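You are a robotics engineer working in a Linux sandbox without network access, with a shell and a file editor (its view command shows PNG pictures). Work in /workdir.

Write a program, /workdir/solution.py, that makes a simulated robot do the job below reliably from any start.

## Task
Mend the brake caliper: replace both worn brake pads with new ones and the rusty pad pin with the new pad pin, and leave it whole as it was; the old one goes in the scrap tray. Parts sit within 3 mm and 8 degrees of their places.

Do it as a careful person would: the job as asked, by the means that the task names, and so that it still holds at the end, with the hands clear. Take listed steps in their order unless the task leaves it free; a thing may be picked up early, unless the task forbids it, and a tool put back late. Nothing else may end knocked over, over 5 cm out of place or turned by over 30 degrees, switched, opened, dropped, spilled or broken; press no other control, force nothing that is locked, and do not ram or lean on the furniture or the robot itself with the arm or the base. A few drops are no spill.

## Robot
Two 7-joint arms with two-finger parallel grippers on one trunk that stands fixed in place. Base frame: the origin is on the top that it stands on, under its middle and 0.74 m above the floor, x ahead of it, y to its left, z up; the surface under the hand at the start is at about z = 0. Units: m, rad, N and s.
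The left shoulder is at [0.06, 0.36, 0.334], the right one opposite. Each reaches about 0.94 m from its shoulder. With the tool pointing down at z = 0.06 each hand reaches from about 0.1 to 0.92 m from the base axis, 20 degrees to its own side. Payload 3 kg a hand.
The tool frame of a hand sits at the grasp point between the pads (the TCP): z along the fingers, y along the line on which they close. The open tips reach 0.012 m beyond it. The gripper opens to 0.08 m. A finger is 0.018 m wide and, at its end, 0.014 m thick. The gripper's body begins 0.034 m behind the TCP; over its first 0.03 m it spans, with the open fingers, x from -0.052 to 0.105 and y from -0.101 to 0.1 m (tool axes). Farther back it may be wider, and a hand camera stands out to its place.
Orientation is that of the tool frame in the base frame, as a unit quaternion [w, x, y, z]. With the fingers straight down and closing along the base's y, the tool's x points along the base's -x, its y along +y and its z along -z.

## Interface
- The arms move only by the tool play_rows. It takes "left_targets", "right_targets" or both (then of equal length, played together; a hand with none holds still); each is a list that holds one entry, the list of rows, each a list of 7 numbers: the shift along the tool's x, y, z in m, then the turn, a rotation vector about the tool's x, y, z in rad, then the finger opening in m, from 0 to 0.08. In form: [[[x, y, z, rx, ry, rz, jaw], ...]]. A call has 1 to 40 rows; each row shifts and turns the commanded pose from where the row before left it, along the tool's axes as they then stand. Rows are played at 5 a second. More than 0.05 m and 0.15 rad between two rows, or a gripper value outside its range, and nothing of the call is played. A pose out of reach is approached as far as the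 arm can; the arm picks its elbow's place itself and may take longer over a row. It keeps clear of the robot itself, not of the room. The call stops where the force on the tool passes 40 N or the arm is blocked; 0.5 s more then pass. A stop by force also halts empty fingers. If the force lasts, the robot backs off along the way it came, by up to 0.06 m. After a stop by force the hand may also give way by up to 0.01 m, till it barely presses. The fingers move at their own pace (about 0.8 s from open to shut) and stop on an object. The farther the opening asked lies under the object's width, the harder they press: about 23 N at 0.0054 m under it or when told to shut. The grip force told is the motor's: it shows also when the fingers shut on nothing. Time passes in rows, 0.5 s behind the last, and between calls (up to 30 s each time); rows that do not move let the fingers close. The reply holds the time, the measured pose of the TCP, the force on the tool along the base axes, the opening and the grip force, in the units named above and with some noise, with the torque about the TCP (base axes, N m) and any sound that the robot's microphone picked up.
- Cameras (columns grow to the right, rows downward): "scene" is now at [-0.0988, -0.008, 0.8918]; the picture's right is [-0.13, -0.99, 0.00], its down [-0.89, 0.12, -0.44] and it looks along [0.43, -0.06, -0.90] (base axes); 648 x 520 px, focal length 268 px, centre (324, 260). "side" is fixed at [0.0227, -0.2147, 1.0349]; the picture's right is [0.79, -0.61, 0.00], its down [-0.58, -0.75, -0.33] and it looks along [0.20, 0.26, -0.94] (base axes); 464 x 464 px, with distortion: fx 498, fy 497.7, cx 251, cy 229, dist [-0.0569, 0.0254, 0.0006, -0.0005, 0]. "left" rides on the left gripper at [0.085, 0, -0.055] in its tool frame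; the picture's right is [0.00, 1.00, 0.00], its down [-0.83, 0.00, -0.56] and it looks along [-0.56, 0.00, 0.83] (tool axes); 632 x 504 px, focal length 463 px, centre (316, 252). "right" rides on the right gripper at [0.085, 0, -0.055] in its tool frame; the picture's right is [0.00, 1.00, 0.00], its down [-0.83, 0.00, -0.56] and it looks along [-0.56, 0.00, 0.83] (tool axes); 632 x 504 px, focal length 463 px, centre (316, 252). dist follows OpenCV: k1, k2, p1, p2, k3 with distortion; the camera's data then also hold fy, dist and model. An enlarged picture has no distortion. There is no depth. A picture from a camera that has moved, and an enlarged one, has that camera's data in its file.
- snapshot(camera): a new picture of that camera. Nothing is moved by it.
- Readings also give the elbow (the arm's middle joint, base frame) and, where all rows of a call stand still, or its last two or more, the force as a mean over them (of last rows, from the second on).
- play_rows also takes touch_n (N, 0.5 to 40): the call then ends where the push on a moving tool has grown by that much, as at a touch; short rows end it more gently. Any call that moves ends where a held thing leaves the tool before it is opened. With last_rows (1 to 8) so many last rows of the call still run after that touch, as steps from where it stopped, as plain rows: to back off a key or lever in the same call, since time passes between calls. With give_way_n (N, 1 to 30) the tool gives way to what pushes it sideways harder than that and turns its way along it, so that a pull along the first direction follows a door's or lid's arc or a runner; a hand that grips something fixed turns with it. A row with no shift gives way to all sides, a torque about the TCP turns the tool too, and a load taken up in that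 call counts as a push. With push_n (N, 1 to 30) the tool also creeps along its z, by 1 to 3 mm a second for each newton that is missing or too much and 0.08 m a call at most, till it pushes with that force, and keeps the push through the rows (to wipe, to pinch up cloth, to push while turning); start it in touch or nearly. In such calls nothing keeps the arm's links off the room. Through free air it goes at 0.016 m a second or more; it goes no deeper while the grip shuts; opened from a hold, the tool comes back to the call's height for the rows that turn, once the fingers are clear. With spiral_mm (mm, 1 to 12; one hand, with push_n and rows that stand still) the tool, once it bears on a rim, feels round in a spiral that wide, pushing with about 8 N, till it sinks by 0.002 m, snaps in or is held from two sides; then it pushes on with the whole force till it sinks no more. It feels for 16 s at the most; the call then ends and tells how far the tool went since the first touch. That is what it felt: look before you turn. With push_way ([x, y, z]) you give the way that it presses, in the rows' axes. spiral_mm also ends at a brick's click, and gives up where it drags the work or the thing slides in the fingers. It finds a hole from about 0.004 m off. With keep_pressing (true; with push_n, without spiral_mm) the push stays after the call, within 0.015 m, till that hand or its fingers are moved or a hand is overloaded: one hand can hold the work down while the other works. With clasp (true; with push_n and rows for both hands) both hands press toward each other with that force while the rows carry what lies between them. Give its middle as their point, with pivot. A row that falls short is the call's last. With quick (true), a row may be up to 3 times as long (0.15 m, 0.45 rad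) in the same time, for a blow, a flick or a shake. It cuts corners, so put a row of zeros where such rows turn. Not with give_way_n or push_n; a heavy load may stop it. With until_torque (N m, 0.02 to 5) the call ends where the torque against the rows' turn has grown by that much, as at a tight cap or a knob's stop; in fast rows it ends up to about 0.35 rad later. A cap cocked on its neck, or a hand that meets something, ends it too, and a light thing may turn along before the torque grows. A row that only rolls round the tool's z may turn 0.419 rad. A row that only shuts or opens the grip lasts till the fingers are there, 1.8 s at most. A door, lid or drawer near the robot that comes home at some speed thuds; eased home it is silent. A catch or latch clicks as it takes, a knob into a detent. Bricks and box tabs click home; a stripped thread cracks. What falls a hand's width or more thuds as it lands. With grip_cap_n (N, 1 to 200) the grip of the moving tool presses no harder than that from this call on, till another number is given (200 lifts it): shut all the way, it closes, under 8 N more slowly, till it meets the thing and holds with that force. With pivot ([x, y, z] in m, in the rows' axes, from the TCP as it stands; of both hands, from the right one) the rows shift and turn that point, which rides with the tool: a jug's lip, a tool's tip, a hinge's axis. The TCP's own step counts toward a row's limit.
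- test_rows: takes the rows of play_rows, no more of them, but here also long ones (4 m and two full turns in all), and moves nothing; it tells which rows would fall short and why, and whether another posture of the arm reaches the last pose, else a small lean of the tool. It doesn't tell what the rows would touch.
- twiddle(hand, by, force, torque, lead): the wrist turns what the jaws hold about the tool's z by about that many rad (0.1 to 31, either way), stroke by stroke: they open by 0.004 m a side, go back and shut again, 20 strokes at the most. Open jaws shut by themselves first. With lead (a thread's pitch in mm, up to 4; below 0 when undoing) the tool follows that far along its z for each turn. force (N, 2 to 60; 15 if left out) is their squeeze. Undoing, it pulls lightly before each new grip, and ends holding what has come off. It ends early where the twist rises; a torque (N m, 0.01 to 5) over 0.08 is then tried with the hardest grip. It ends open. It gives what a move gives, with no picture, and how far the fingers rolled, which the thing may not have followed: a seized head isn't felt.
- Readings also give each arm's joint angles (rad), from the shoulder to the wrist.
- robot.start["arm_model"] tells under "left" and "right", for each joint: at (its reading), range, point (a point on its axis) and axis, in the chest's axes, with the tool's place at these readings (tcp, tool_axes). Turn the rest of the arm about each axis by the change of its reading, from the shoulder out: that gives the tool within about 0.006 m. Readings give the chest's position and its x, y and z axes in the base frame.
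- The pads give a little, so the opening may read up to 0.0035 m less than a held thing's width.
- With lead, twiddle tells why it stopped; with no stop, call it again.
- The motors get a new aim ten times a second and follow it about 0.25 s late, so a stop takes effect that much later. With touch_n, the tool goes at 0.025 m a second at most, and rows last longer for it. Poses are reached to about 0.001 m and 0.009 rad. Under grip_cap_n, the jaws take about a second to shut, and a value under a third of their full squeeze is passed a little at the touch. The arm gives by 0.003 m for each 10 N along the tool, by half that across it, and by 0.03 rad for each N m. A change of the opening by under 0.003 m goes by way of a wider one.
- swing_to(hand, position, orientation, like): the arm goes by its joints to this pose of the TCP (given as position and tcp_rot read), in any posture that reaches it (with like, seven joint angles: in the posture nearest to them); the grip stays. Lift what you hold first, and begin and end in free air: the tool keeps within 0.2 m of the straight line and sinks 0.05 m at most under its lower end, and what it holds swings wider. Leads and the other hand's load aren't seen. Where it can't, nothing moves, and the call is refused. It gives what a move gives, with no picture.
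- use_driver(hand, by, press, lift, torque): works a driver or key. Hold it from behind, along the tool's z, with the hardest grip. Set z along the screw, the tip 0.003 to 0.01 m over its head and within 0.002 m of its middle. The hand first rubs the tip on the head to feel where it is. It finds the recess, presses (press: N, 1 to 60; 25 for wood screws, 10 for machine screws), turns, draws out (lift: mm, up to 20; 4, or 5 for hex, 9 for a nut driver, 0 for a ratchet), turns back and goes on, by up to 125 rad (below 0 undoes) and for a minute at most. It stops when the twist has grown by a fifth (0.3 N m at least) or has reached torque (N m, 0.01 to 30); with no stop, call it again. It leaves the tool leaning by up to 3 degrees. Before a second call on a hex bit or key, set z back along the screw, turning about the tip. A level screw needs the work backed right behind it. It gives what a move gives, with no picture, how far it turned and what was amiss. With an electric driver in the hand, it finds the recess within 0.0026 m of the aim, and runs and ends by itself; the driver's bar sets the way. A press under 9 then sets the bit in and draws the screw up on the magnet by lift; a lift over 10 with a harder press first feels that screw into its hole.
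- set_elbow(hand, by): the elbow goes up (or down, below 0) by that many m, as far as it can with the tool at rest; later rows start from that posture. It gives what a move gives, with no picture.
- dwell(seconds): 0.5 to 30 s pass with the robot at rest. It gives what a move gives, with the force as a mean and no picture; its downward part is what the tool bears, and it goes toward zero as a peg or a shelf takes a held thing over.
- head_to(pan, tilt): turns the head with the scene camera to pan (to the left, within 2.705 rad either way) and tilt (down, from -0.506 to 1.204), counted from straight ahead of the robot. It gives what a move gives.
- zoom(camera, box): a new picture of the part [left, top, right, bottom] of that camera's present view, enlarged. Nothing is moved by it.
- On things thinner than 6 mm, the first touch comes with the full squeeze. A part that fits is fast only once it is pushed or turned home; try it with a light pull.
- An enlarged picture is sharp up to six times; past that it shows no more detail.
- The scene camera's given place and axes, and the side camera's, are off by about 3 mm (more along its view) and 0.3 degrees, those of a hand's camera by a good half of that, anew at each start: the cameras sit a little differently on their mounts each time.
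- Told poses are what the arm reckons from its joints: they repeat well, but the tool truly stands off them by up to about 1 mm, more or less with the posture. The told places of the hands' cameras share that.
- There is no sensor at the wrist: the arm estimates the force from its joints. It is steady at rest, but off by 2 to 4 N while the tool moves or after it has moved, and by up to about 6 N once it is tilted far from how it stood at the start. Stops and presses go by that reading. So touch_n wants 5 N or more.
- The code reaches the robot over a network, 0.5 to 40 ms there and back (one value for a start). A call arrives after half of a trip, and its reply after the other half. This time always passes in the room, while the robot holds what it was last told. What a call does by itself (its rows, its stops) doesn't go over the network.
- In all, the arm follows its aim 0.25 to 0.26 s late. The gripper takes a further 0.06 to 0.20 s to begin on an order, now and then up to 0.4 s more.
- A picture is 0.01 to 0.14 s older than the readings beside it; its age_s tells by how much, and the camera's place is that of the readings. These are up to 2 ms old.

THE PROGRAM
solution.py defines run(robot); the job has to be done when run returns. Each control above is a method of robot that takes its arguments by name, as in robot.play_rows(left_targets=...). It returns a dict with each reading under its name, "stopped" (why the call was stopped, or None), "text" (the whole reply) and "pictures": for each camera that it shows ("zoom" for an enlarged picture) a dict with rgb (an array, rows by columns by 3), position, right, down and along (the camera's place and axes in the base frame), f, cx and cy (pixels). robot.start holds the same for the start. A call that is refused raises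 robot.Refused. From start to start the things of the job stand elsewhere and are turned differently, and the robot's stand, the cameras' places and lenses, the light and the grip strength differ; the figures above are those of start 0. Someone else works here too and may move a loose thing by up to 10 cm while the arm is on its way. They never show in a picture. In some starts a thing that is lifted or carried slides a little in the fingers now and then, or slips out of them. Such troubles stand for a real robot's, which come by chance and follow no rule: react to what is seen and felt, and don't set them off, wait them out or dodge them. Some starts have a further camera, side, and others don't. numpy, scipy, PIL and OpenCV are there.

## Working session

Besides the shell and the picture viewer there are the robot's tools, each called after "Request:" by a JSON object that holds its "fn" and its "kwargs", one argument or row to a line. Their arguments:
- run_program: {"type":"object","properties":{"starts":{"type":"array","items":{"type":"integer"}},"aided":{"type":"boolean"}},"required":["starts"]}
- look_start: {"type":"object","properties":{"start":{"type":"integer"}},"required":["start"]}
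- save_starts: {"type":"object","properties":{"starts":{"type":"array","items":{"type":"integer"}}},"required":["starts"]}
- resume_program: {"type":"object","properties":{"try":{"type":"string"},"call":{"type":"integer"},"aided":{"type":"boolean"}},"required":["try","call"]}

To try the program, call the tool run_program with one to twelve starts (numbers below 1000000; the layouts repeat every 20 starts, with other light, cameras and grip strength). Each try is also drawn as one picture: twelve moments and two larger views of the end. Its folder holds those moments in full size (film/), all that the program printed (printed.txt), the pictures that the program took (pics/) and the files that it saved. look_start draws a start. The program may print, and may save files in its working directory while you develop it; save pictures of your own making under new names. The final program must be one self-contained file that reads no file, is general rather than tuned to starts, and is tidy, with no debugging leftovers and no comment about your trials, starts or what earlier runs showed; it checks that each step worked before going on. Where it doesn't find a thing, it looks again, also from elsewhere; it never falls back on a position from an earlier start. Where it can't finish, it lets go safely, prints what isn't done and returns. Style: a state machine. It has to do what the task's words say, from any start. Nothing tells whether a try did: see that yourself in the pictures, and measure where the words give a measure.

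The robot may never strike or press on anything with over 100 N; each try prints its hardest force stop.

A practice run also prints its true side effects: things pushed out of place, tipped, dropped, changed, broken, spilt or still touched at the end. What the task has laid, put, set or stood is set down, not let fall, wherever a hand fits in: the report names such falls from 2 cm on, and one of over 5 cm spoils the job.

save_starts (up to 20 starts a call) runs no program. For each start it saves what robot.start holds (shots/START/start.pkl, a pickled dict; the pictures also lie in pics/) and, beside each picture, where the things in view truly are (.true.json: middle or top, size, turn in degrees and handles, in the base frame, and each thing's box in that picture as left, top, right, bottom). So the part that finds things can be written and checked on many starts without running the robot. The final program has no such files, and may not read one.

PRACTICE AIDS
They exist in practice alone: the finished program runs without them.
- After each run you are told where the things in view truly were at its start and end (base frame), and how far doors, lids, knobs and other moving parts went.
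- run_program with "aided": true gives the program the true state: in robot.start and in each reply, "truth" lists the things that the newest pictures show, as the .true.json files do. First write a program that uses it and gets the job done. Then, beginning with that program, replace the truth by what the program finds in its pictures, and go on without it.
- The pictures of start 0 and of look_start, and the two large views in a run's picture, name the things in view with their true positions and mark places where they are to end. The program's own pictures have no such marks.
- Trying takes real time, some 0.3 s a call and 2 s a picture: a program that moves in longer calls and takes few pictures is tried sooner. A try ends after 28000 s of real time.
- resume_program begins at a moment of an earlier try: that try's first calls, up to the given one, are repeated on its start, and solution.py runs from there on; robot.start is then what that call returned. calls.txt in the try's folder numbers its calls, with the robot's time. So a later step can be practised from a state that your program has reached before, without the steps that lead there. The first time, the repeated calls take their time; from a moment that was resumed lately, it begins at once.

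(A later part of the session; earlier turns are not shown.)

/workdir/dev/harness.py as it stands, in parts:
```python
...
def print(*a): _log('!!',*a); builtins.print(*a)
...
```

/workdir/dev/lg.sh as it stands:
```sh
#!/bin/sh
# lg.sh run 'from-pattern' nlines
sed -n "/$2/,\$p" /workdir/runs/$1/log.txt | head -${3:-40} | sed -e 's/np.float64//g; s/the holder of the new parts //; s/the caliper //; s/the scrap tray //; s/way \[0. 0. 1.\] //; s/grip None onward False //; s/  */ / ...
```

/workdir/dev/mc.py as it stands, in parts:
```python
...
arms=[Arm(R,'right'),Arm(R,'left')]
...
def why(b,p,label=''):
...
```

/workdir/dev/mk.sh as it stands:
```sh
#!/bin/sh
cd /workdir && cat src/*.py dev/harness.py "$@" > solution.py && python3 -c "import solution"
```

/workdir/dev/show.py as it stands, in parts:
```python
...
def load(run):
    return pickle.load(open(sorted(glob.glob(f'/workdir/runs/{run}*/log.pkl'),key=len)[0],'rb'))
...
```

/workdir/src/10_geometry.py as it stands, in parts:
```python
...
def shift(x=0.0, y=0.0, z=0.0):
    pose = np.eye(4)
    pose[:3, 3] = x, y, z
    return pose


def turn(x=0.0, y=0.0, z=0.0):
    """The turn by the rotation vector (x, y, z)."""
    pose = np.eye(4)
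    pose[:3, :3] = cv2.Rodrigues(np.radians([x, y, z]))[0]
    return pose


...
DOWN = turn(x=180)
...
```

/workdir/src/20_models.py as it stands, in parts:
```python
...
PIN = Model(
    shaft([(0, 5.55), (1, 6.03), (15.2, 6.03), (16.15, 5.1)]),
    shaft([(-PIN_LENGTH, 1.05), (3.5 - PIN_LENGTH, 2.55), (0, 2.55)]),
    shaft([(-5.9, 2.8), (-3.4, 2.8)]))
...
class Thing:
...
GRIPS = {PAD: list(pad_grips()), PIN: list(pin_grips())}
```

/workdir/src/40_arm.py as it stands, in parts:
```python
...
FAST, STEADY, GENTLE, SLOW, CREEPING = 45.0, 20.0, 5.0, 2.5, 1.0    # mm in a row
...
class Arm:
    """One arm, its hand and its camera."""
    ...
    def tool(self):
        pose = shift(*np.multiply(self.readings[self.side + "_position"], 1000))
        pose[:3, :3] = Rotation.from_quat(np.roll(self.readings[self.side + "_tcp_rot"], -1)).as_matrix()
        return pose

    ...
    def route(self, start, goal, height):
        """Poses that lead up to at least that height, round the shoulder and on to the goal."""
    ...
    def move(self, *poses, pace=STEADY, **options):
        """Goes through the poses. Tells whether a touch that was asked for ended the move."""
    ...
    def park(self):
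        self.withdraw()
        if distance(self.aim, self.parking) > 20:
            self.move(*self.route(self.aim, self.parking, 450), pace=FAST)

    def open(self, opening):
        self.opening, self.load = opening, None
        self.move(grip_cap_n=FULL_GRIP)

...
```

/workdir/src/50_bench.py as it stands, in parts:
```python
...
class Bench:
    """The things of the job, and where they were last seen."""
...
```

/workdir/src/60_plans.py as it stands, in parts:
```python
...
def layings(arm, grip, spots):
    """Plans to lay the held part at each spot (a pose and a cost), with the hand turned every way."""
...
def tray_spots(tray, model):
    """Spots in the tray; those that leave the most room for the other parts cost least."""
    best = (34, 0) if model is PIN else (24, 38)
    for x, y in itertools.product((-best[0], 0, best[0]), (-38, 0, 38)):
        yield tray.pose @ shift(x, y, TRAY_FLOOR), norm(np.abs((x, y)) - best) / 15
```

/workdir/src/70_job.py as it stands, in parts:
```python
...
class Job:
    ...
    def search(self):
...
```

Request:
{"fn": "run_program", "kwargs": {
  "starts": [0,1,6,11],
  "aided": true
}}

```text
start 0: the program ran to its end; ended at 263 s after 203 calls; force stops 0; side effects: none; picture: runs/017_start0/film.png
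truly, at the start (base frame, m): new brake pad middle [0.229, -0.221, 0.044], turned -68.0 degrees; new brake pad middle [0.211, -0.175, 0.044], turned -68.0 degrees; new pad pin middle [0.162, -0.223, 0.027], turned 57.0 degrees; worn brake pad middle [0.233, -0.047, 0.168], turned -105.0 degrees; worn brake pad middle [0.237, -0.033, 0.168], turned 75.0 degrees; rusty pad pin middle [0.233, -0.046, 0.181], turned -105.0 degrees; scrap tray top [0.188, 0.125, 0.004], turned -80.0 degrees; brake leaflet middle [0.452, -0.155, 0.133], turned -97.0 degrees
truly, at the end (base frame, m): new brake pad middle [0.234, -0.047, 0.168], turned -105.0 degrees; new brake pad middle [0.211, -0.175, 0.044], turned -68.0 degrees; new pad pin middle [0.162, -0.223, 0.027], turned 52.0 degrees; worn brake pad middle [0.22, 0.156, 0.009], turned 100.0 degrees; worn brake pad middle [0.147, 0.119, 0.009], turned 11.0 degrees; rusty pad pin middle [0.19, 0.125, 0.009], turned -8.0 degrees; scrap tray top [0.188, 0.125, 0.004], turned -80.0 degrees; pad holder middle [0.197, -0.207, 0.014], turned -68.0 degrees; scrap tray middle [0.188, 0.125, 0.015], turned -80.0 degrees; brake leaflet middle [0.452, -0.155, 0.133], turned -97.0 degrees
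Traceback (most recent call last):
  File "solution.py", line 1643, in run
    try: job.run()
         ~~~~~~~^^
  File "solution.py", line 1197, in run
    state = getattr(self, state.name.lower())()
  File "solution.py", line 1610, in g
    return f(self)
  File "solution.py", line 1484, in fit_pad
    self.bench.note(part, tool(0, 0.5) @ inv(arm.tool) @ part.pose)
                          ~~~~^^^^^^^^
  File "solution.py", line 1474, in tool
    return caliper.pose @ plan.seat @ shift(-inward, 0, height - plan.seat[2, 3]) @ inv(arm.load.pose)
                                                                                        ^^^^^^^^^^^^^
AttributeError: 'NoneType' object has no attribute 'pose'

start 1: the program ran to its end; ended at 237 s after 250 calls; force stops 0; side effects: none; picture: runs/017_start1/film.png
truly, at the start (base frame, m): new brake pad middle [0.185, -0.202, 0.044], turned -71.0 degrees; new brake pad middle [0.169, -0.154, 0.044], turned -71.0 degrees; new pad pin middle [0.118, -0.199, 0.027], turned 54.0 degrees; worn brake pad middle [0.283, -0.097, 0.168], turned -105.0 degrees; worn brake pad middle [0.287, -0.083, 0.168], turned 75.0 degrees; rusty pad pin middle [0.283, -0.096, 0.181], turned -105.0 degrees; scrap tray top [0.319, 0.064, 0.004], turned -88.0 degrees; brake leaflet middle [0.566, -0.204, 0.133], turned -102.0 degrees; scrap tray middle [0.319, 0.064, 0.015], turned -88.0 degrees
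truly, at the end (base frame, m): new brake pad middle [0.185, -0.202, 0.044], turned -71.0 degrees; new brake pad middle [0.169, -0.154, 0.044], turned -71.0 degrees; new pad pin middle [0.118, -0.199, 0.027], turned 54.0 degrees; worn brake pad middle [0.358, 0.043, 0.009], turned 93.0 degrees; worn brake pad middle [0.281, 0.038, 0.009], turned 94.0 degrees; rusty pad pin middle [0.32, 0.098, 0.009], turned 25.0 degrees; scrap tray top [0.319, 0.064, 0.004], turned -88.0 degrees
APPROACH, the first new pad: no hand has room for it
APPROACH, the first new pad: no hand has room for it
APPROACH, the first new pad: no hand has room for it
APPROACH, the first new pad: no hand has room for it
APPROACH, the first new pad: no hand has room for it
APPROACH, the first new pad: no hand has room for it
APPROACH, the first new pad: no hand has room for it
APPROACH, the first new pad: no hand has room for it
APPROACH, the first new pad: no hand has room for it
APPROACH, the first new pad: no hand has room for it
Not done: the first new pad is not in its seat; the second new pad is not in its seat; the new pin is not in its seat.

start 6: the program ran to its end; ended at 199 s after 169 calls; force stops 0; side effects: none; picture: runs/017_start6/film.png
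truly, at the start (base frame, m): new brake pad middle [0.339, -0.261, 0.044], turned -78.0 degrees; new brake pad middle [0.329, -0.212, 0.044], turned -78.0 degrees; new pad pin middle [0.273, -0.252, 0.027], turned 49.0 degrees; worn brake pad middle [0.283, -0.097, 0.168], turned -105.0 degrees; worn brake pad middle [0.287, -0.083, 0.168], turned 75.0 degrees; rusty pad pin middle [0.283, -0.096, 0.181], turned -105.0 degrees; scrap tray top [0.311, 0.089, 0.004], turned -109.0 degrees; brake leaflet middle [0.564, -0.166, 0.133], turned -89.0 degrees
truly, at the end (base frame, m): new brake pad middle [0.283, -0.096, 0.168], turned -105.0 degrees; new brake pad middle [0.329, -0.212, 0.044], turned -78.0 degrees; new pad pin middle [0.273, -0.252, 0.027], turned 45.0 degrees; worn brake pad middle [0.34, 0.053, 0.009], turned -118.0 degrees; worn brake pad middle [0.277, 0.099, 0.009], turned -19.0 degrees; rusty pad pin middle [0.323, 0.12, 0.009], turned -60.0 degrees; scrap tray top [0.311, 0.089, 0.004], turned -109.0 degrees; pad holder middle [0.31, -0.242, 0.014], turned -78.0 degrees; scrap tray middle [0.311, 0.089, 0.015], turned -109.0 degrees; brake leaflet middle [0.564, -0.166, 0.133], turned -89.0 degrees
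Traceback (most recent call last):
  File "solution.py", line 1643, in run
    try: job.run()
         ~~~~~~~^^
  File "solution.py", line 1197, in run
    state = getattr(self, state.name.lower())()
  File "solution.py", line 1610, in g
    return f(self)
  File "solution.py", line 1484, in fit_pad
    self.bench.note(part, tool(0, 0.5) @ inv(arm.tool) @ part.pose)
                          ~~~~^^^^^^^^
  File "solution.py", line 1474, in tool
    return caliper.pose @ plan.seat @ shift(-inward, 0, height - plan.seat[2, 3]) @ inv(arm.load.pose)
                                                                                        ^^^^^^^^^^^^^
AttributeError: 'NoneType' object has no attribute 'pose'

start 11: the program ran to its end; ended at 157 s after 145 calls; force stops 0; side effects: none; picture: runs/017_start11/film.png
truly, at the start (base frame, m): new brake pad middle [0.168, -0.064, 0.044], turned -105.0 degrees; new brake pad middle [0.181, -0.016, 0.044], turned -105.0 degrees; new pad pin middle [0.114, -0.026, 0.027], turned 21.0 degrees; worn brake pad middle [0.283, 0.053, 0.168], turned -105.0 degrees; worn brake pad middle [0.287, 0.067, 0.168], turned 75.0 degrees; rusty pad pin middle [0.283, 0.054, 0.181], turned -105.0 degrees; scrap tray top [0.192, 0.198, 0.004], turned -70.0 degrees; brake leaflet middle [0.481, -0.048, 0.133], turned -96.0 degrees
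truly, at the end (base frame, m): new brake pad middle [0.168, -0.064, 0.044], turned -105.0 degrees; new brake pad middle [0.181, -0.016, 0.044], turned -105.0 degrees; new pad pin middle [0.114, -0.026, 0.027], turned 21.0 degrees; worn brake pad middle [0.283, 0.053, 0.168], turned -105.0 degrees; worn brake pad middle [0.287, 0.067, 0.168], turned 75.0 degrees; rusty pad pin middle [0.388, 0.27, 0.005], turned -18.0 degrees; scrap tray top [0.192, 0.198, 0.004], turned -70.0 degrees
SCRAP, the rusty pin: no hand has room for it
SCRAP, the rusty pin: no hand has room for it
SCRAP, the rusty pin: no hand has room for it
SCRAP, the rusty pin: no hand has room for it
SCRAP, the rusty pin: no hand has room for it
SCRAP, the rusty pin: no hand has room for it
SCRAP, the rusty pin: no hand has room for it
SCRAP, the rusty pin: no hand has room for it
SCRAP, the rusty pin: no hand has room for it
SCRAP, the rusty pin: no hand has room for it
Not done: the rusty pin is not in the scrap tray; the first worn pad is not in the scrap tray; the second worn pad is not in the scrap tray; the first new pad is not in its seat; the second new pad is not in its seat; the new pin is not in its seat.
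```

```bash
cd /workdir; dev/lg.sh 017_start11 SURVEY 42 190; echo ...; dev/lg.sh 017_start1 'APPROACH the first new' 8 250; grep -c "x " runs/017_start1/log.txt
```

```text
[0s call 0] SURVEY the rusty pin
 r 5.9 G p [480.7 -66. 400.3] F [-1.7 1. -0.2] gap 59.9 0.1 []
 calibrate right fingers False w 0.57 m 0.57 v 1.00 pic [0] d [-0. 0.2 3. -0. -0. 0. ] at [480.7 -65.9 397.3]
 l 7.8 G p [60. 729.5 680.4] F [-0.4 0.6 -1.3] gap 59.9 0.1 []
 calibrate left fingers False w 0.59 m 0.59 v 1.00 pic [1] d [-0.2 1. 0.5 0. -0. -0. ] at [59. 729.7 679.9]
 plan right cost 2.2+1.2 at [376.9 0.2 608.4] head 180 slant 29 roll -99 tests 1
 hunt_fixture CALIPER True w 0.49 m 0.49 v 1.00 pic [4] d [-0.2 0.1 0.3 0. -0. 0.2] at [285.3 60.7 182.6] cpu 2.4
 hunt_fixture HOLDER True w 0.58 m 0.58 v 1.00 pic [6] d [0. 0.2 0.6 0. 0. -0.1] at [150.5 -32.8 -0.4] cpu 1.2
 hunt_fixture TRAY True w 0.56 m 0.56 v 1.00 pic [8] d [-0. -0.2 0.4 -0. -0.1 -0.1] at [193. 198.4 1.4] cpu 0.6
 hunt_fixture the leaflet LEAFLET True w 0.70 m 0.72 v 0.88 pic [10] d [0. -0. 0.5 -0. 0. 0. ] at [385. -38.3 5.8] cpu 0.2
 hunt_fixture the wire rack RACK False w 0.00 m 0.00 v 0.00 pic [12] d [0. -0.1 0. 0. 0. 0. ] at [400.5 -16.1 0. ] cpu 0.2
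[12s call 22] TAKE_STOCK the rusty pin
 plan right cost 2.0+0.0 at [329.5 60.9 307. ] head 180 slant 30 roll -90 tests 1
 confirm CALIPER True w 0.50 m 0.50 v 1.00 pic [13] d [1. 0.2 -0. 0. 0. 0.1] at [285.2 59.7 182.5]
[22s call 27] APPROACH the rusty pin
 plan right cost 1.0+0.0 at [264. -18.8 190. ] head -105 slant 0 roll -29 grip (12.0, 1, False) onward False tests 1
 confirm CALIPER True w 0.60 m 0.61 v 0.84 pic [14] d [0.1 -0. -0.6 0. 0. 0.1] at [285.2 59.6 182. ]
[28s call 32] GRASP the rusty pin
 r 32.4 {'touch_n': 12.0} p [276.7 28.5 190. ] F [-1. 1.5 1. ] gap 24.1 0.0 []
 r 33.3 G p [276.9 28.4 189.9] F [0.2 0.9 0.7] gap 10.4 44.6 []
[33s call 35] DRAW_OUT the rusty pin
 r 36.2 {} p [261.8 -27.3 189.4] F [-0.3 0.7 0.4] gap 10.4 44.2 ['heard: pop']
 see_load [-10.7 0. -8.3 -0. 0.1 -0.2] PIN True w 0.68 m 0.73 v 0.61 pic [15] d [-0.5 0.2 -0.4 -0. -0. -0.2] at [264.6 -16.8 291.4]
[39s call 39] SCRAP the rusty pin
 plan right cost 2.0+0.0 at [241.1 218.3 320.1] head 179 slant 17 roll -112 tests 1
 hunt_fixture TRAY True w 0.75 m 0.76 v 0.90 pic [17] d [0. 0.2 0.4 0. 0. -0. ] at [192.8 197.9 -0.1] cpu 0.4
 see_load [-10.6 0. -9. -0. 0. -0.1] PIN True w 0.67 m 0.73 v 0.63 pic [18] d [0.1 0. -0.7 0. -0. 0.1] at [249.3 217.4 309.1]
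 no plan; tests 0 cpu 3.3
!! SCRAP, the rusty pin: no hand has room for it
[44s call 46] DRAW_OUT the rusty pin
 see_load [-10.8 0. -9.1 -0. 0. -0. ] PIN True w 0.69 m 0.75 v 0.64 pic [19] d [0. 0. -0.1 -0. -0.1 0.1] at [249.3 217.4 309. ]
[49s call 49] SCRAP the rusty pin
 plan right cost 1.1+0.0 at [240.8 217.8 320.1] head 179 slant 17 roll -112 tests 1
 hunt_fixture TRAY True w 0.76 m 0.77 v 0.91 pic [21] d [0. 0.1 0.4 0. 0. 0. ] at [192.6 197.9 -0.1] cpu 0.4
 see_load [-10.7 0.1 -9. -0. 0. 0. ] PIN True w 0.69 m 0.74 v 0.63 pic [22] d [0.1 0. 0.1 -0. -0. 0.1] at [247.8 217.3 308.9]
 no plan; tests 0 cpu 3.4
!! SCRAP, the rusty pin: no hand has room for it
[53s call 56] DRAW_OUT the rusty pin
 see_load [-10.7 0. -9.1 -0. -0. 0. ] PIN True w 0.69 m 0.74 v 0.63 pic [23] d [-0. -0. -0. 0. -0. 0.] at [247.8 217.3 308.9]
[58s call 59] SCRAP the rusty pin
 plan right cost 2.5+0.0 at [232.5 187.3 321.7] head 149 slant 15 roll -138 tests 1
 hunt_fixture TRAY True w 0.76 m 0.77 v 0.92 pic [25] d [-0. 0.1 0.4 0. 0. -0. ] at [192.5 197.6 0.1] cpu 0.4
...
[168s call 139] APPROACH the first new pad
 x left hand would fall short: row 8, 9 (row 8: the arm would meet the other arm; short by 0.015 m and 0.017 rad; another posture of the arm reaches the last pose)
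 x left hand would fall short: row 8, 9 (row 8: the arm would meet the other arm; short by 0.015 m and 0.017 rad; another posture of the arm reaches the last pose)
 x left hand would fall short: row 8, 9 (row 8: the arm would meet the other arm; short by 0.015 m and 0.017 rad; another posture of the arm reaches the last pose)
 x left hand would fall short: row 8, 9 (row 8: the arm would meet the other arm; short by 0.015 m and 0.017 rad; another posture of the arm reaches the last pose)
 x left hand would fall short: row 8, 9 (row 8: the arm would meet the other arm; short by 0.015 m and 0.017 rad; another posture of the arm reaches the last pose)
 x left hand would fall short: row 8, 9 (row 8: the arm would meet the other arm; short by 0.015 m and 0.017 rad; another posture of the arm reaches the last pose)
 x left hand would fall short: row 8, 9 (row 8: the arm would meet the other arm; short by 0.015 m and 0.017 rad; no clear posture reaches the last pose from here)
110
```

View /workdir/runs/017_start11/film.png

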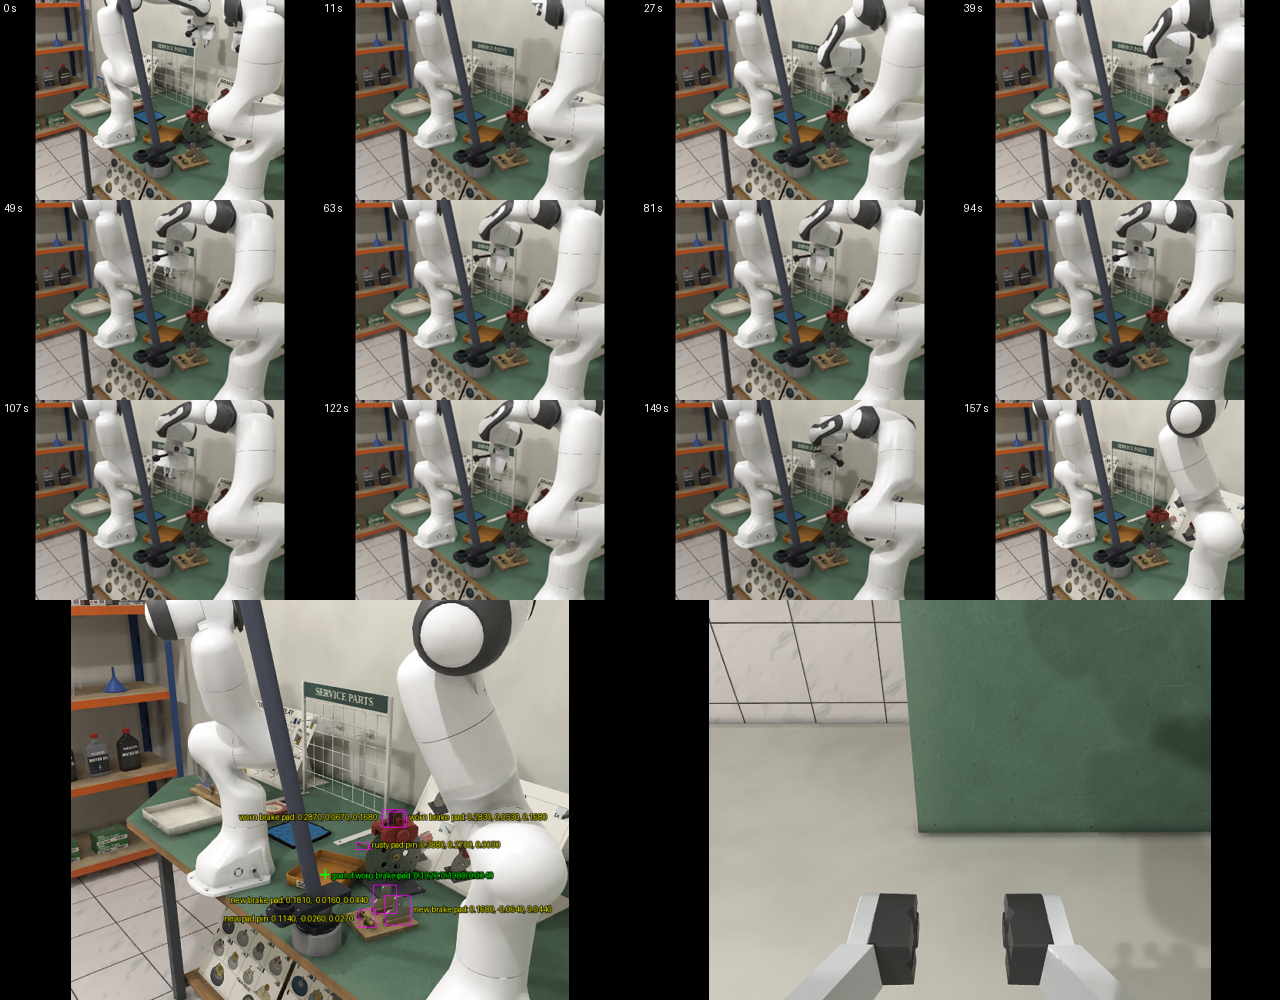

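```bash
cd /workdir && head -c 900 runs/017_start1/calls.txt; echo; dev/lg.sh 017_start1 'APPROACH the first new' 140 250 | cut -c1-170 | uniq -c | head -20; cat > dev/t6.py <<'EOF'
exec(open('/workdir/dev/mc.py').read())
P,F=load('017_start11')
def bench_at(d):
    b=Bench()
    for t,p in zip(b.things,d['bench']): t.pose=p
    return b
d=P[18]; b=bench_at(d); a=arms[0]; a.aim=d['tool']; a.load=Thing('l',PIN,d['load'][1])
g=[g for g in GRIPS[PIN] if g.width==12][0]
plans=sorted(layings(a,g,tray_spots(b.tray,PIN)),key=lambda p:p.cost)
print(len(plans))
for p in plans[:6]: why(b,p)
EOF
python3 dev/t6.py | cut -c1-220; cat >> dev/mc.py <<'EOF'
def bench_at(d):
    b=Bench()
    for t,p in zip(b.things,d['bench']): t.pose=p
    return b
EOF
python3 dev/show.py 017_start11 2r 11 12 9
```

```text
1 6.9 s play_rows
2 8.0 s play_rows
3 8.7 s play_rows
4 8.7 s snapshot
5 9.7 s play_rows
6 10.4 s play_rows
7 10.4 s snapshot
8 10.5 s test_rows
9 14.0 s play_rows
10 14.7 s play_rows
11 15.4 s play_rows
12 15.4 s snapshot
13 15.4 s snapshot
14 18.1 s zoom
15 18.2 s snapshot
16 19.2 s zoom
17 19.2 s snapshot
18 19.8 s zoom
19 19.9 s snapshot
20 20.1 s snapshot
21 20.1 s snapshot
22 20.3 s zoom
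23 20.3 s test_rows
24 23.6 s play_rows
25 24.4 s play_rows
26 25.1 s play_rows
27 25.1 s zoom
28 31.6 s play_rows
29 31.6 s test_rows
30 39.3 s play_rows
31 40.5 s play_rows
32 41.2 s play_rows
33 41.2 s zoom
34 42.4 s play_rows
35 45.3 s play_rows
36 46.4 s play_rows
37 49.3 s play_rows
38 51.0 s play_rows
39 51.7 s play_rows
40 51.7 s zoom
41 51.8 s test_rows
42 53.9 s play_rows
43 54.6 s play_rows
44 55.4 s play_rows
45 55.4 s snapshot
46 55.6 s zoom
47 55.7 s zoom
48 56.0 s test_rows
49 59.3 s
      1 [168s call 139] APPROACH the first new pad
      6  x left hand would fall short: row 8, 9 (row 8: the arm would meet the other arm; short by 0.015 m and 0.017 rad; another posture of the arm reaches the last pose)
      3  x left hand would fall short: row 8, 9 (row 8: the arm would meet the other arm; short by 0.015 m and 0.017 rad; no clear posture reaches the last pose from here)
      1  x right hand would fall short: row 25, 26, 27, 28 (row 25: joint 2, 4, 7 at its end (1 is at the shoulder); short by 0.032 m and 0.0 rad; another posture of the arm reac
      1  x right hand would fall short: row 25, 26, 29 (row 25: joint 2, 4 at its end (1 is at the shoulder); short by 0.031 m and 0.0 rad; another posture of the arm reaches the
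      1  no plan; tests 11 cpu 6.5
      1 !! APPROACH, the first new pad: no hand has room for it
      1 [181s call 151] APPROACH the first new pad
      6  x left hand would fall short: row 18, 19, 20, 21, 22, 23, 24, 25, 26, 27, 28 (row 18: the arm would meet the other arm; short by 0.051 m and 0.07 rad; another posture of
      3  x left hand would fall short: row 23, 24, 25, 26, 27, 28, 29, 30, 31, 32, 33, 34 (row 23: the arm would meet the other arm; short by 0.051 m and 0.087 rad; no clear post
      1  x right hand would fall short: row 25, 26, 27, 28 (row 25: joint 2, 4, 7 at its end (1 is at the shoulder); short by 0.032 m and 0.0 rad; another posture of the arm reac
      1  x right hand would fall short: row 25, 26, 29 (row 25: joint 2, 4 at its end (1 is at the shoulder); short by 0.031 m and 0.0 rad; another posture of the arm reaches the
      1  no plan; tests 11 cpu 6.5
      1 !! APPROACH, the first new pad: no hand has room for it
      1 [181s call 162] APPROACH the first new pad
      6  x left hand would fall short: row 18, 19, 20, 21, 22, 23, 24, 25, 26, 27, 28 (row 18: the arm would meet the other arm; short by 0.051 m and 0.07 rad; another posture of
      3  x left hand would fall short: row 23, 24, 25, 26, 27, 28, 29, 30, 31, 32, 33, 34 (row 23: the arm would meet the other arm; short by 0.051 m and 0.087 rad; no clear post
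      1  x right hand would fall short: row 25, 26, 27, 28 (row 25: joint 2, 4, 7 at its end (1 is at the shoulder); short by 0.032 m and 0.0 rad; another posture of the arm reac
      1  x right hand would fall short: row 25, 26, 29 (row 25: joint 2, 4 at its end (1 is at the shoulder); short by 0.031 m and 0.0 rad; another posture of the arm reaches the
      1  no plan; tests 11 cpu 6.5
648
 r c0.0 hinf slant 0 z [-0. -0. -1.] roll -102 F 3 scrap tr@0.119 [192. 136.   7.] H -1 caliper@0.961 [246.  77. 162.] B 53 first wo@0.1 [228.  56. 228.] span 443-477 route False
 r c0.0 hinf slant 0 z [ 0. -0. -1.] roll -8 F -0 scrap tr@0.79 [238. 144.   7.] H -6 caliper@4.786 [266.  45. 144.] B 32 first wo@0.1 [254.  37. 229.] span 436-470 route False
 r c0.0 hinf slant 0 z [ 0.  0. -1.] roll 82 F 3 scrap tr@0.119 [217. 196.   7.] H -8 caliper@3.254 [260.  89. 156.] B 29 first wo@0.1 [269.  70. 228.] span 473-504 route False
 r c0.0 hinf slant 0 z [-0. -0. -1.] roll -106 F 3 scrap tr@0.119 [169. 200.   7.] H -40 h@6.1004 [156. 325. 328.] B 59 caliper@0.1 [211. 123. 228.] span 501-531 route False
 r c0.0 hinf slant 0 z [ 0. -0. -1.] roll -12 F 3 scrap tr@0.119 [211. 217.   7.] H 8 caliper@5.788 [243. 109. 165.] B 55 first wo@0.1 [239. 104. 229.] span 492-523 route False
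 r c0.0 hinf slant 0 z [ 0.  0. -1.] roll 79 F 3 scrap tr@0.119 [194. 260.   7.] H -42 h@8.7 [151. 327. 334.] B 54 second w@0.1 [253. 137. 228.] span 528-557 route False
```

View /workdir/dev/out.png

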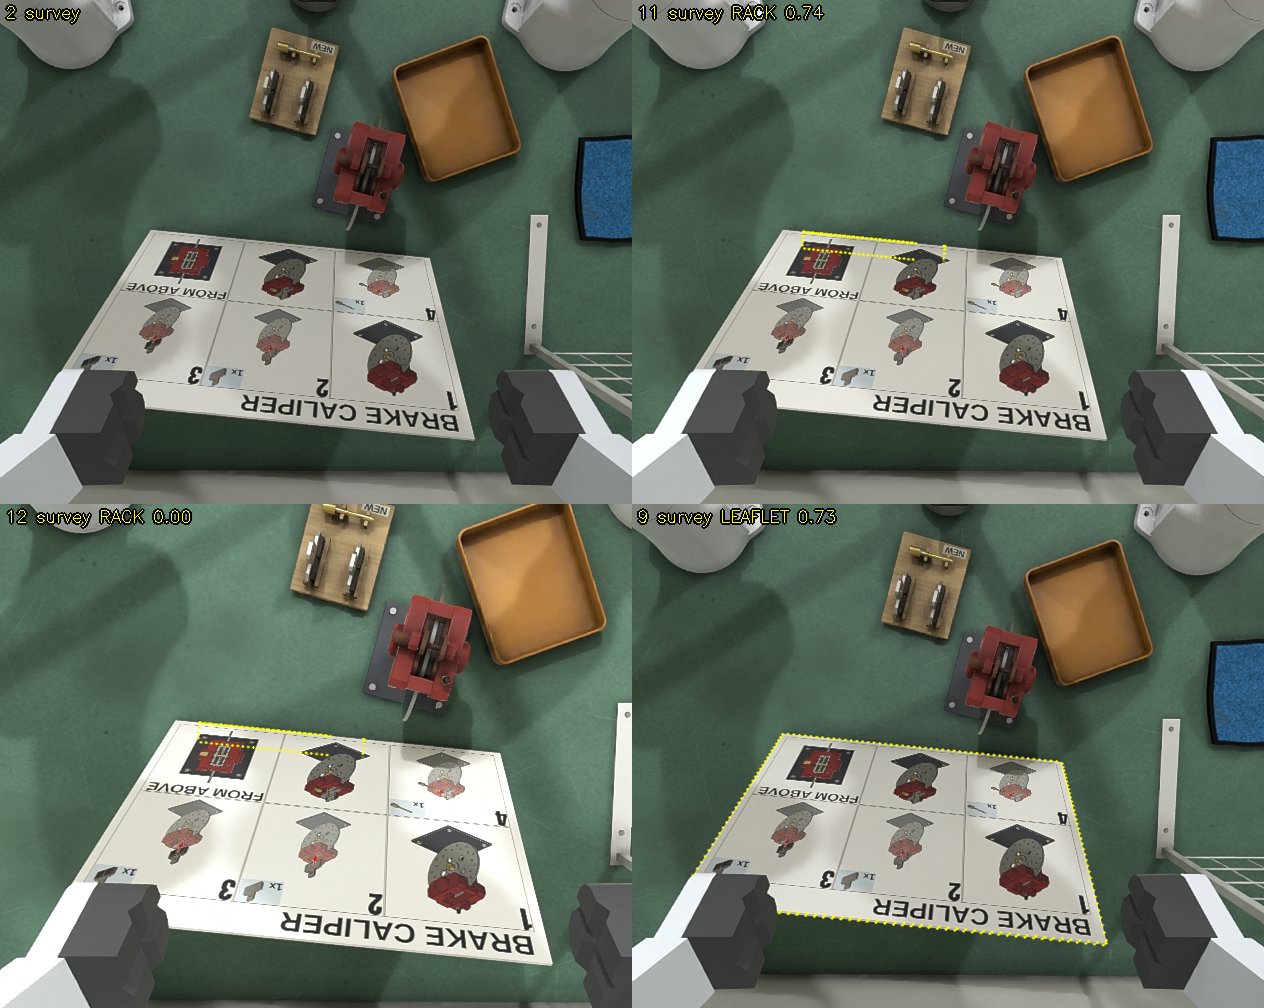

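```bash
cd /workdir && cat > dev/x_park.py <<'EOF'
def run(robot):
    np.set_printoptions(precision=2,suppress=True)
    R,L=Arm(robot,'right'),Arm(robot,'left')
    def show(a,t):
        r=a.readings; builtins.print(t,a.side,a.tool[:3,3].round(),np.array(r[a.side+'_joint angles']),np.array(r[a.side+'_elbow'])*1000)
    def envelope(a):
        o=-a.outward; out=[]
        for z in (100,300):
            for head in (35,57,75):
                for yaw in (110,20):
                    st=shift(330,100*o,300)@turn(z=180-o*0+(yaw-180)*-o)@DOWN
                    d=np.array([np.cos(np.radians(head)),-o*np.sin(np.radians(head))])
                    rs=list(range(330,90,-10))
                    ps=[st]+[shift(*(np.array([60,360*o])+d*r),z)@shift(*-st[:3,3])@st for r in rs]
                    rows=a.rows(ps,1000,1000)
                    t=robot.test_rows(**{a.side+'_targets':[rows]})['text']
                    import re
                    m=re.search(r'\(row (\d+): (.{20})',t)
                    out.append(f"{rs[int(m[1])-2]}{'' if 'would meet' in m[2] else '!'}" if m else 'ok')
        builtins.print('  env',a.side,*out)
    L.park(); show(L,'park')
    envelope(R)
    R.park(); show(R,'park')
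    home=shift(400,100,400)@turn(z=180)@DOWN
    L.move(*L.route(L.aim,home,450),pace=FAST); show(L,'home')
    envelope(L)
    for rad,head,z in ((550,90,520),(550,120,520),(480,120,600)):
        p=shift(60,-360)@turn(z=-head)@shift(rad,0,z)@turn(z=180)@DOWN
        R.move(*R.route(R.aim,p,450),pace=FAST); show(R,f'rows {rad} {head} {z}'); envelope(L)
    r=R.readings; q=list(r['right_joint angles']); 
    for sg in (1,-1):
        like=[sg*2.09,q[1],0,q[3],0,q[5],0]
        try:
            R.readings=robot.swing_to(hand='right',position=r['right_position'],orientation=r['right_tcp_rot'],like=like); R.aim=R.tool
            show(R,f'swing {sg}'); envelope(L)
            break
        except robot.Refused as e: builtins.print('refused',e)
    home=shift(400,-330,400)@turn(z=180)@DOWN
    R.move(*R.route(R.aim,home,450),pace=FAST); show(R,'home')
    builtins.print([(j['range'],j['axis']) for j in robot.start['arm_model']['right']['joints']] if 'joints' in robot.start['arm_model']['right'] else robot.start['arm_model']['right'].keys())
EOF
dev/mk.sh dev/x_park.py
```

```text
(no output)
```

Request:
{"fn": "run_program", "kwargs": {
  "starts": [11],
  "aided": true
}}

```text
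start 11: the program ran to its end; ended at 36 s after 81 calls; force stops 0; side effects: none; picture: runs/018_start11/film.png
truly, at the start (base frame, m): new brake pad middle [0.168, -0.064, 0.044], turned -105.0 degrees; new brake pad middle [0.181, -0.016, 0.044], turned -105.0 degrees; new pad pin middle [0.114, -0.026, 0.027], turned 21.0 degrees; worn brake pad middle [0.283, 0.053, 0.168], turned -105.0 degrees; worn brake pad middle [0.287, 0.067, 0.168], turned 75.0 degrees; rusty pad pin middle [0.283, 0.054, 0.181], turned -105.0 degrees; scrap tray top [0.192, 0.198, 0.004], turned -70.0 degrees; brake leaflet middle [0.481, -0.048, 0.133], turned -96.0 degrees
truly, at the end (base frame, m): new brake pad middle [0.168, -0.064, 0.044], turned -105.0 degrees; new brake pad middle [0.181, -0.016, 0.044], turned -105.0 degrees; new pad pin middle [0.114, -0.026, 0.027], turned 21.0 degrees; worn brake pad middle [0.283, 0.053, 0.168], turned -105.0 degrees; worn brake pad middle [0.287, 0.067, 0.168], turned 75.0 degrees; rusty pad pin middle [0.283, 0.054, 0.181], turned -105.0 degrees; scrap tray top [0.192, 0.198, 0.004], turned -70.0 degrees; brake leaflet middle [0.481, -0.048, 0.133], turned -96.0 degrees
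park left [ 60. 729. 680.] [-0.68 -0.48 -0.54  1.52 -0.26  2.03  0.28] [-31.  342.  646.9]
  env right 200 180 190 190 180 180 240 190 220 200 190 230
park right [  60. -729.  680.] [-0.34 -0.6  -0.67  1.5  -0.41  2.09  0.44] [ -74.9 -367.1  631. ]
home left [400. 100. 400.] [ 0.14 -0.46  0.44  2.31  0.2   1.25  0.48] [-17. 335. 651.]
  env left 200 150 180 180 190 190 220 170 230 190 190 220
rows 550 90 520 right [  60. -910.  520.] [ 0.07 -0.34 -1.4   1.6  -0.33  1.6   0.24] [ -26.  -446.9  636.9]
  env left 200 150 170 150 180 180 190 140 220 170 200 190
rows 550 120 520 right [-216. -836.  520.] [-0.41 -0.42 -1.38  1.59 -0.42  1.63  0.3 ] [ -78.  -388.1  628.2]
  env left 200 170 180 180 190 190 220 170 230 190 200 230
rows 480 120 600 right [-181. -775.  600.] [-0.66 -0.49 -1.02  1.55 -0.43  1.83  0.35] [ -69.8 -348.   633. ]
  env left 200 180 190 190 180 180 240 190 220 200 200 230
refused it found no way there; nothing moved
swing -1 right [-181. -775.  600.] [-2.01 -0.17 -0.07  1.57 -0.01  1.74  0.01] [  43.2 -381.9  659.1]
  env left 200 150 170 150 150 180 180 150 150 150 150 160
home right [ 402. -331.  399.] [-0.86 -0.96  0.7   2.5   0.56  1.49 -0.46] [ -45.  -155.9  567.1]
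dict_keys(['at', 'range', 'point', 'axis', 'slides', 'tcp', 'tool_axes'])
```

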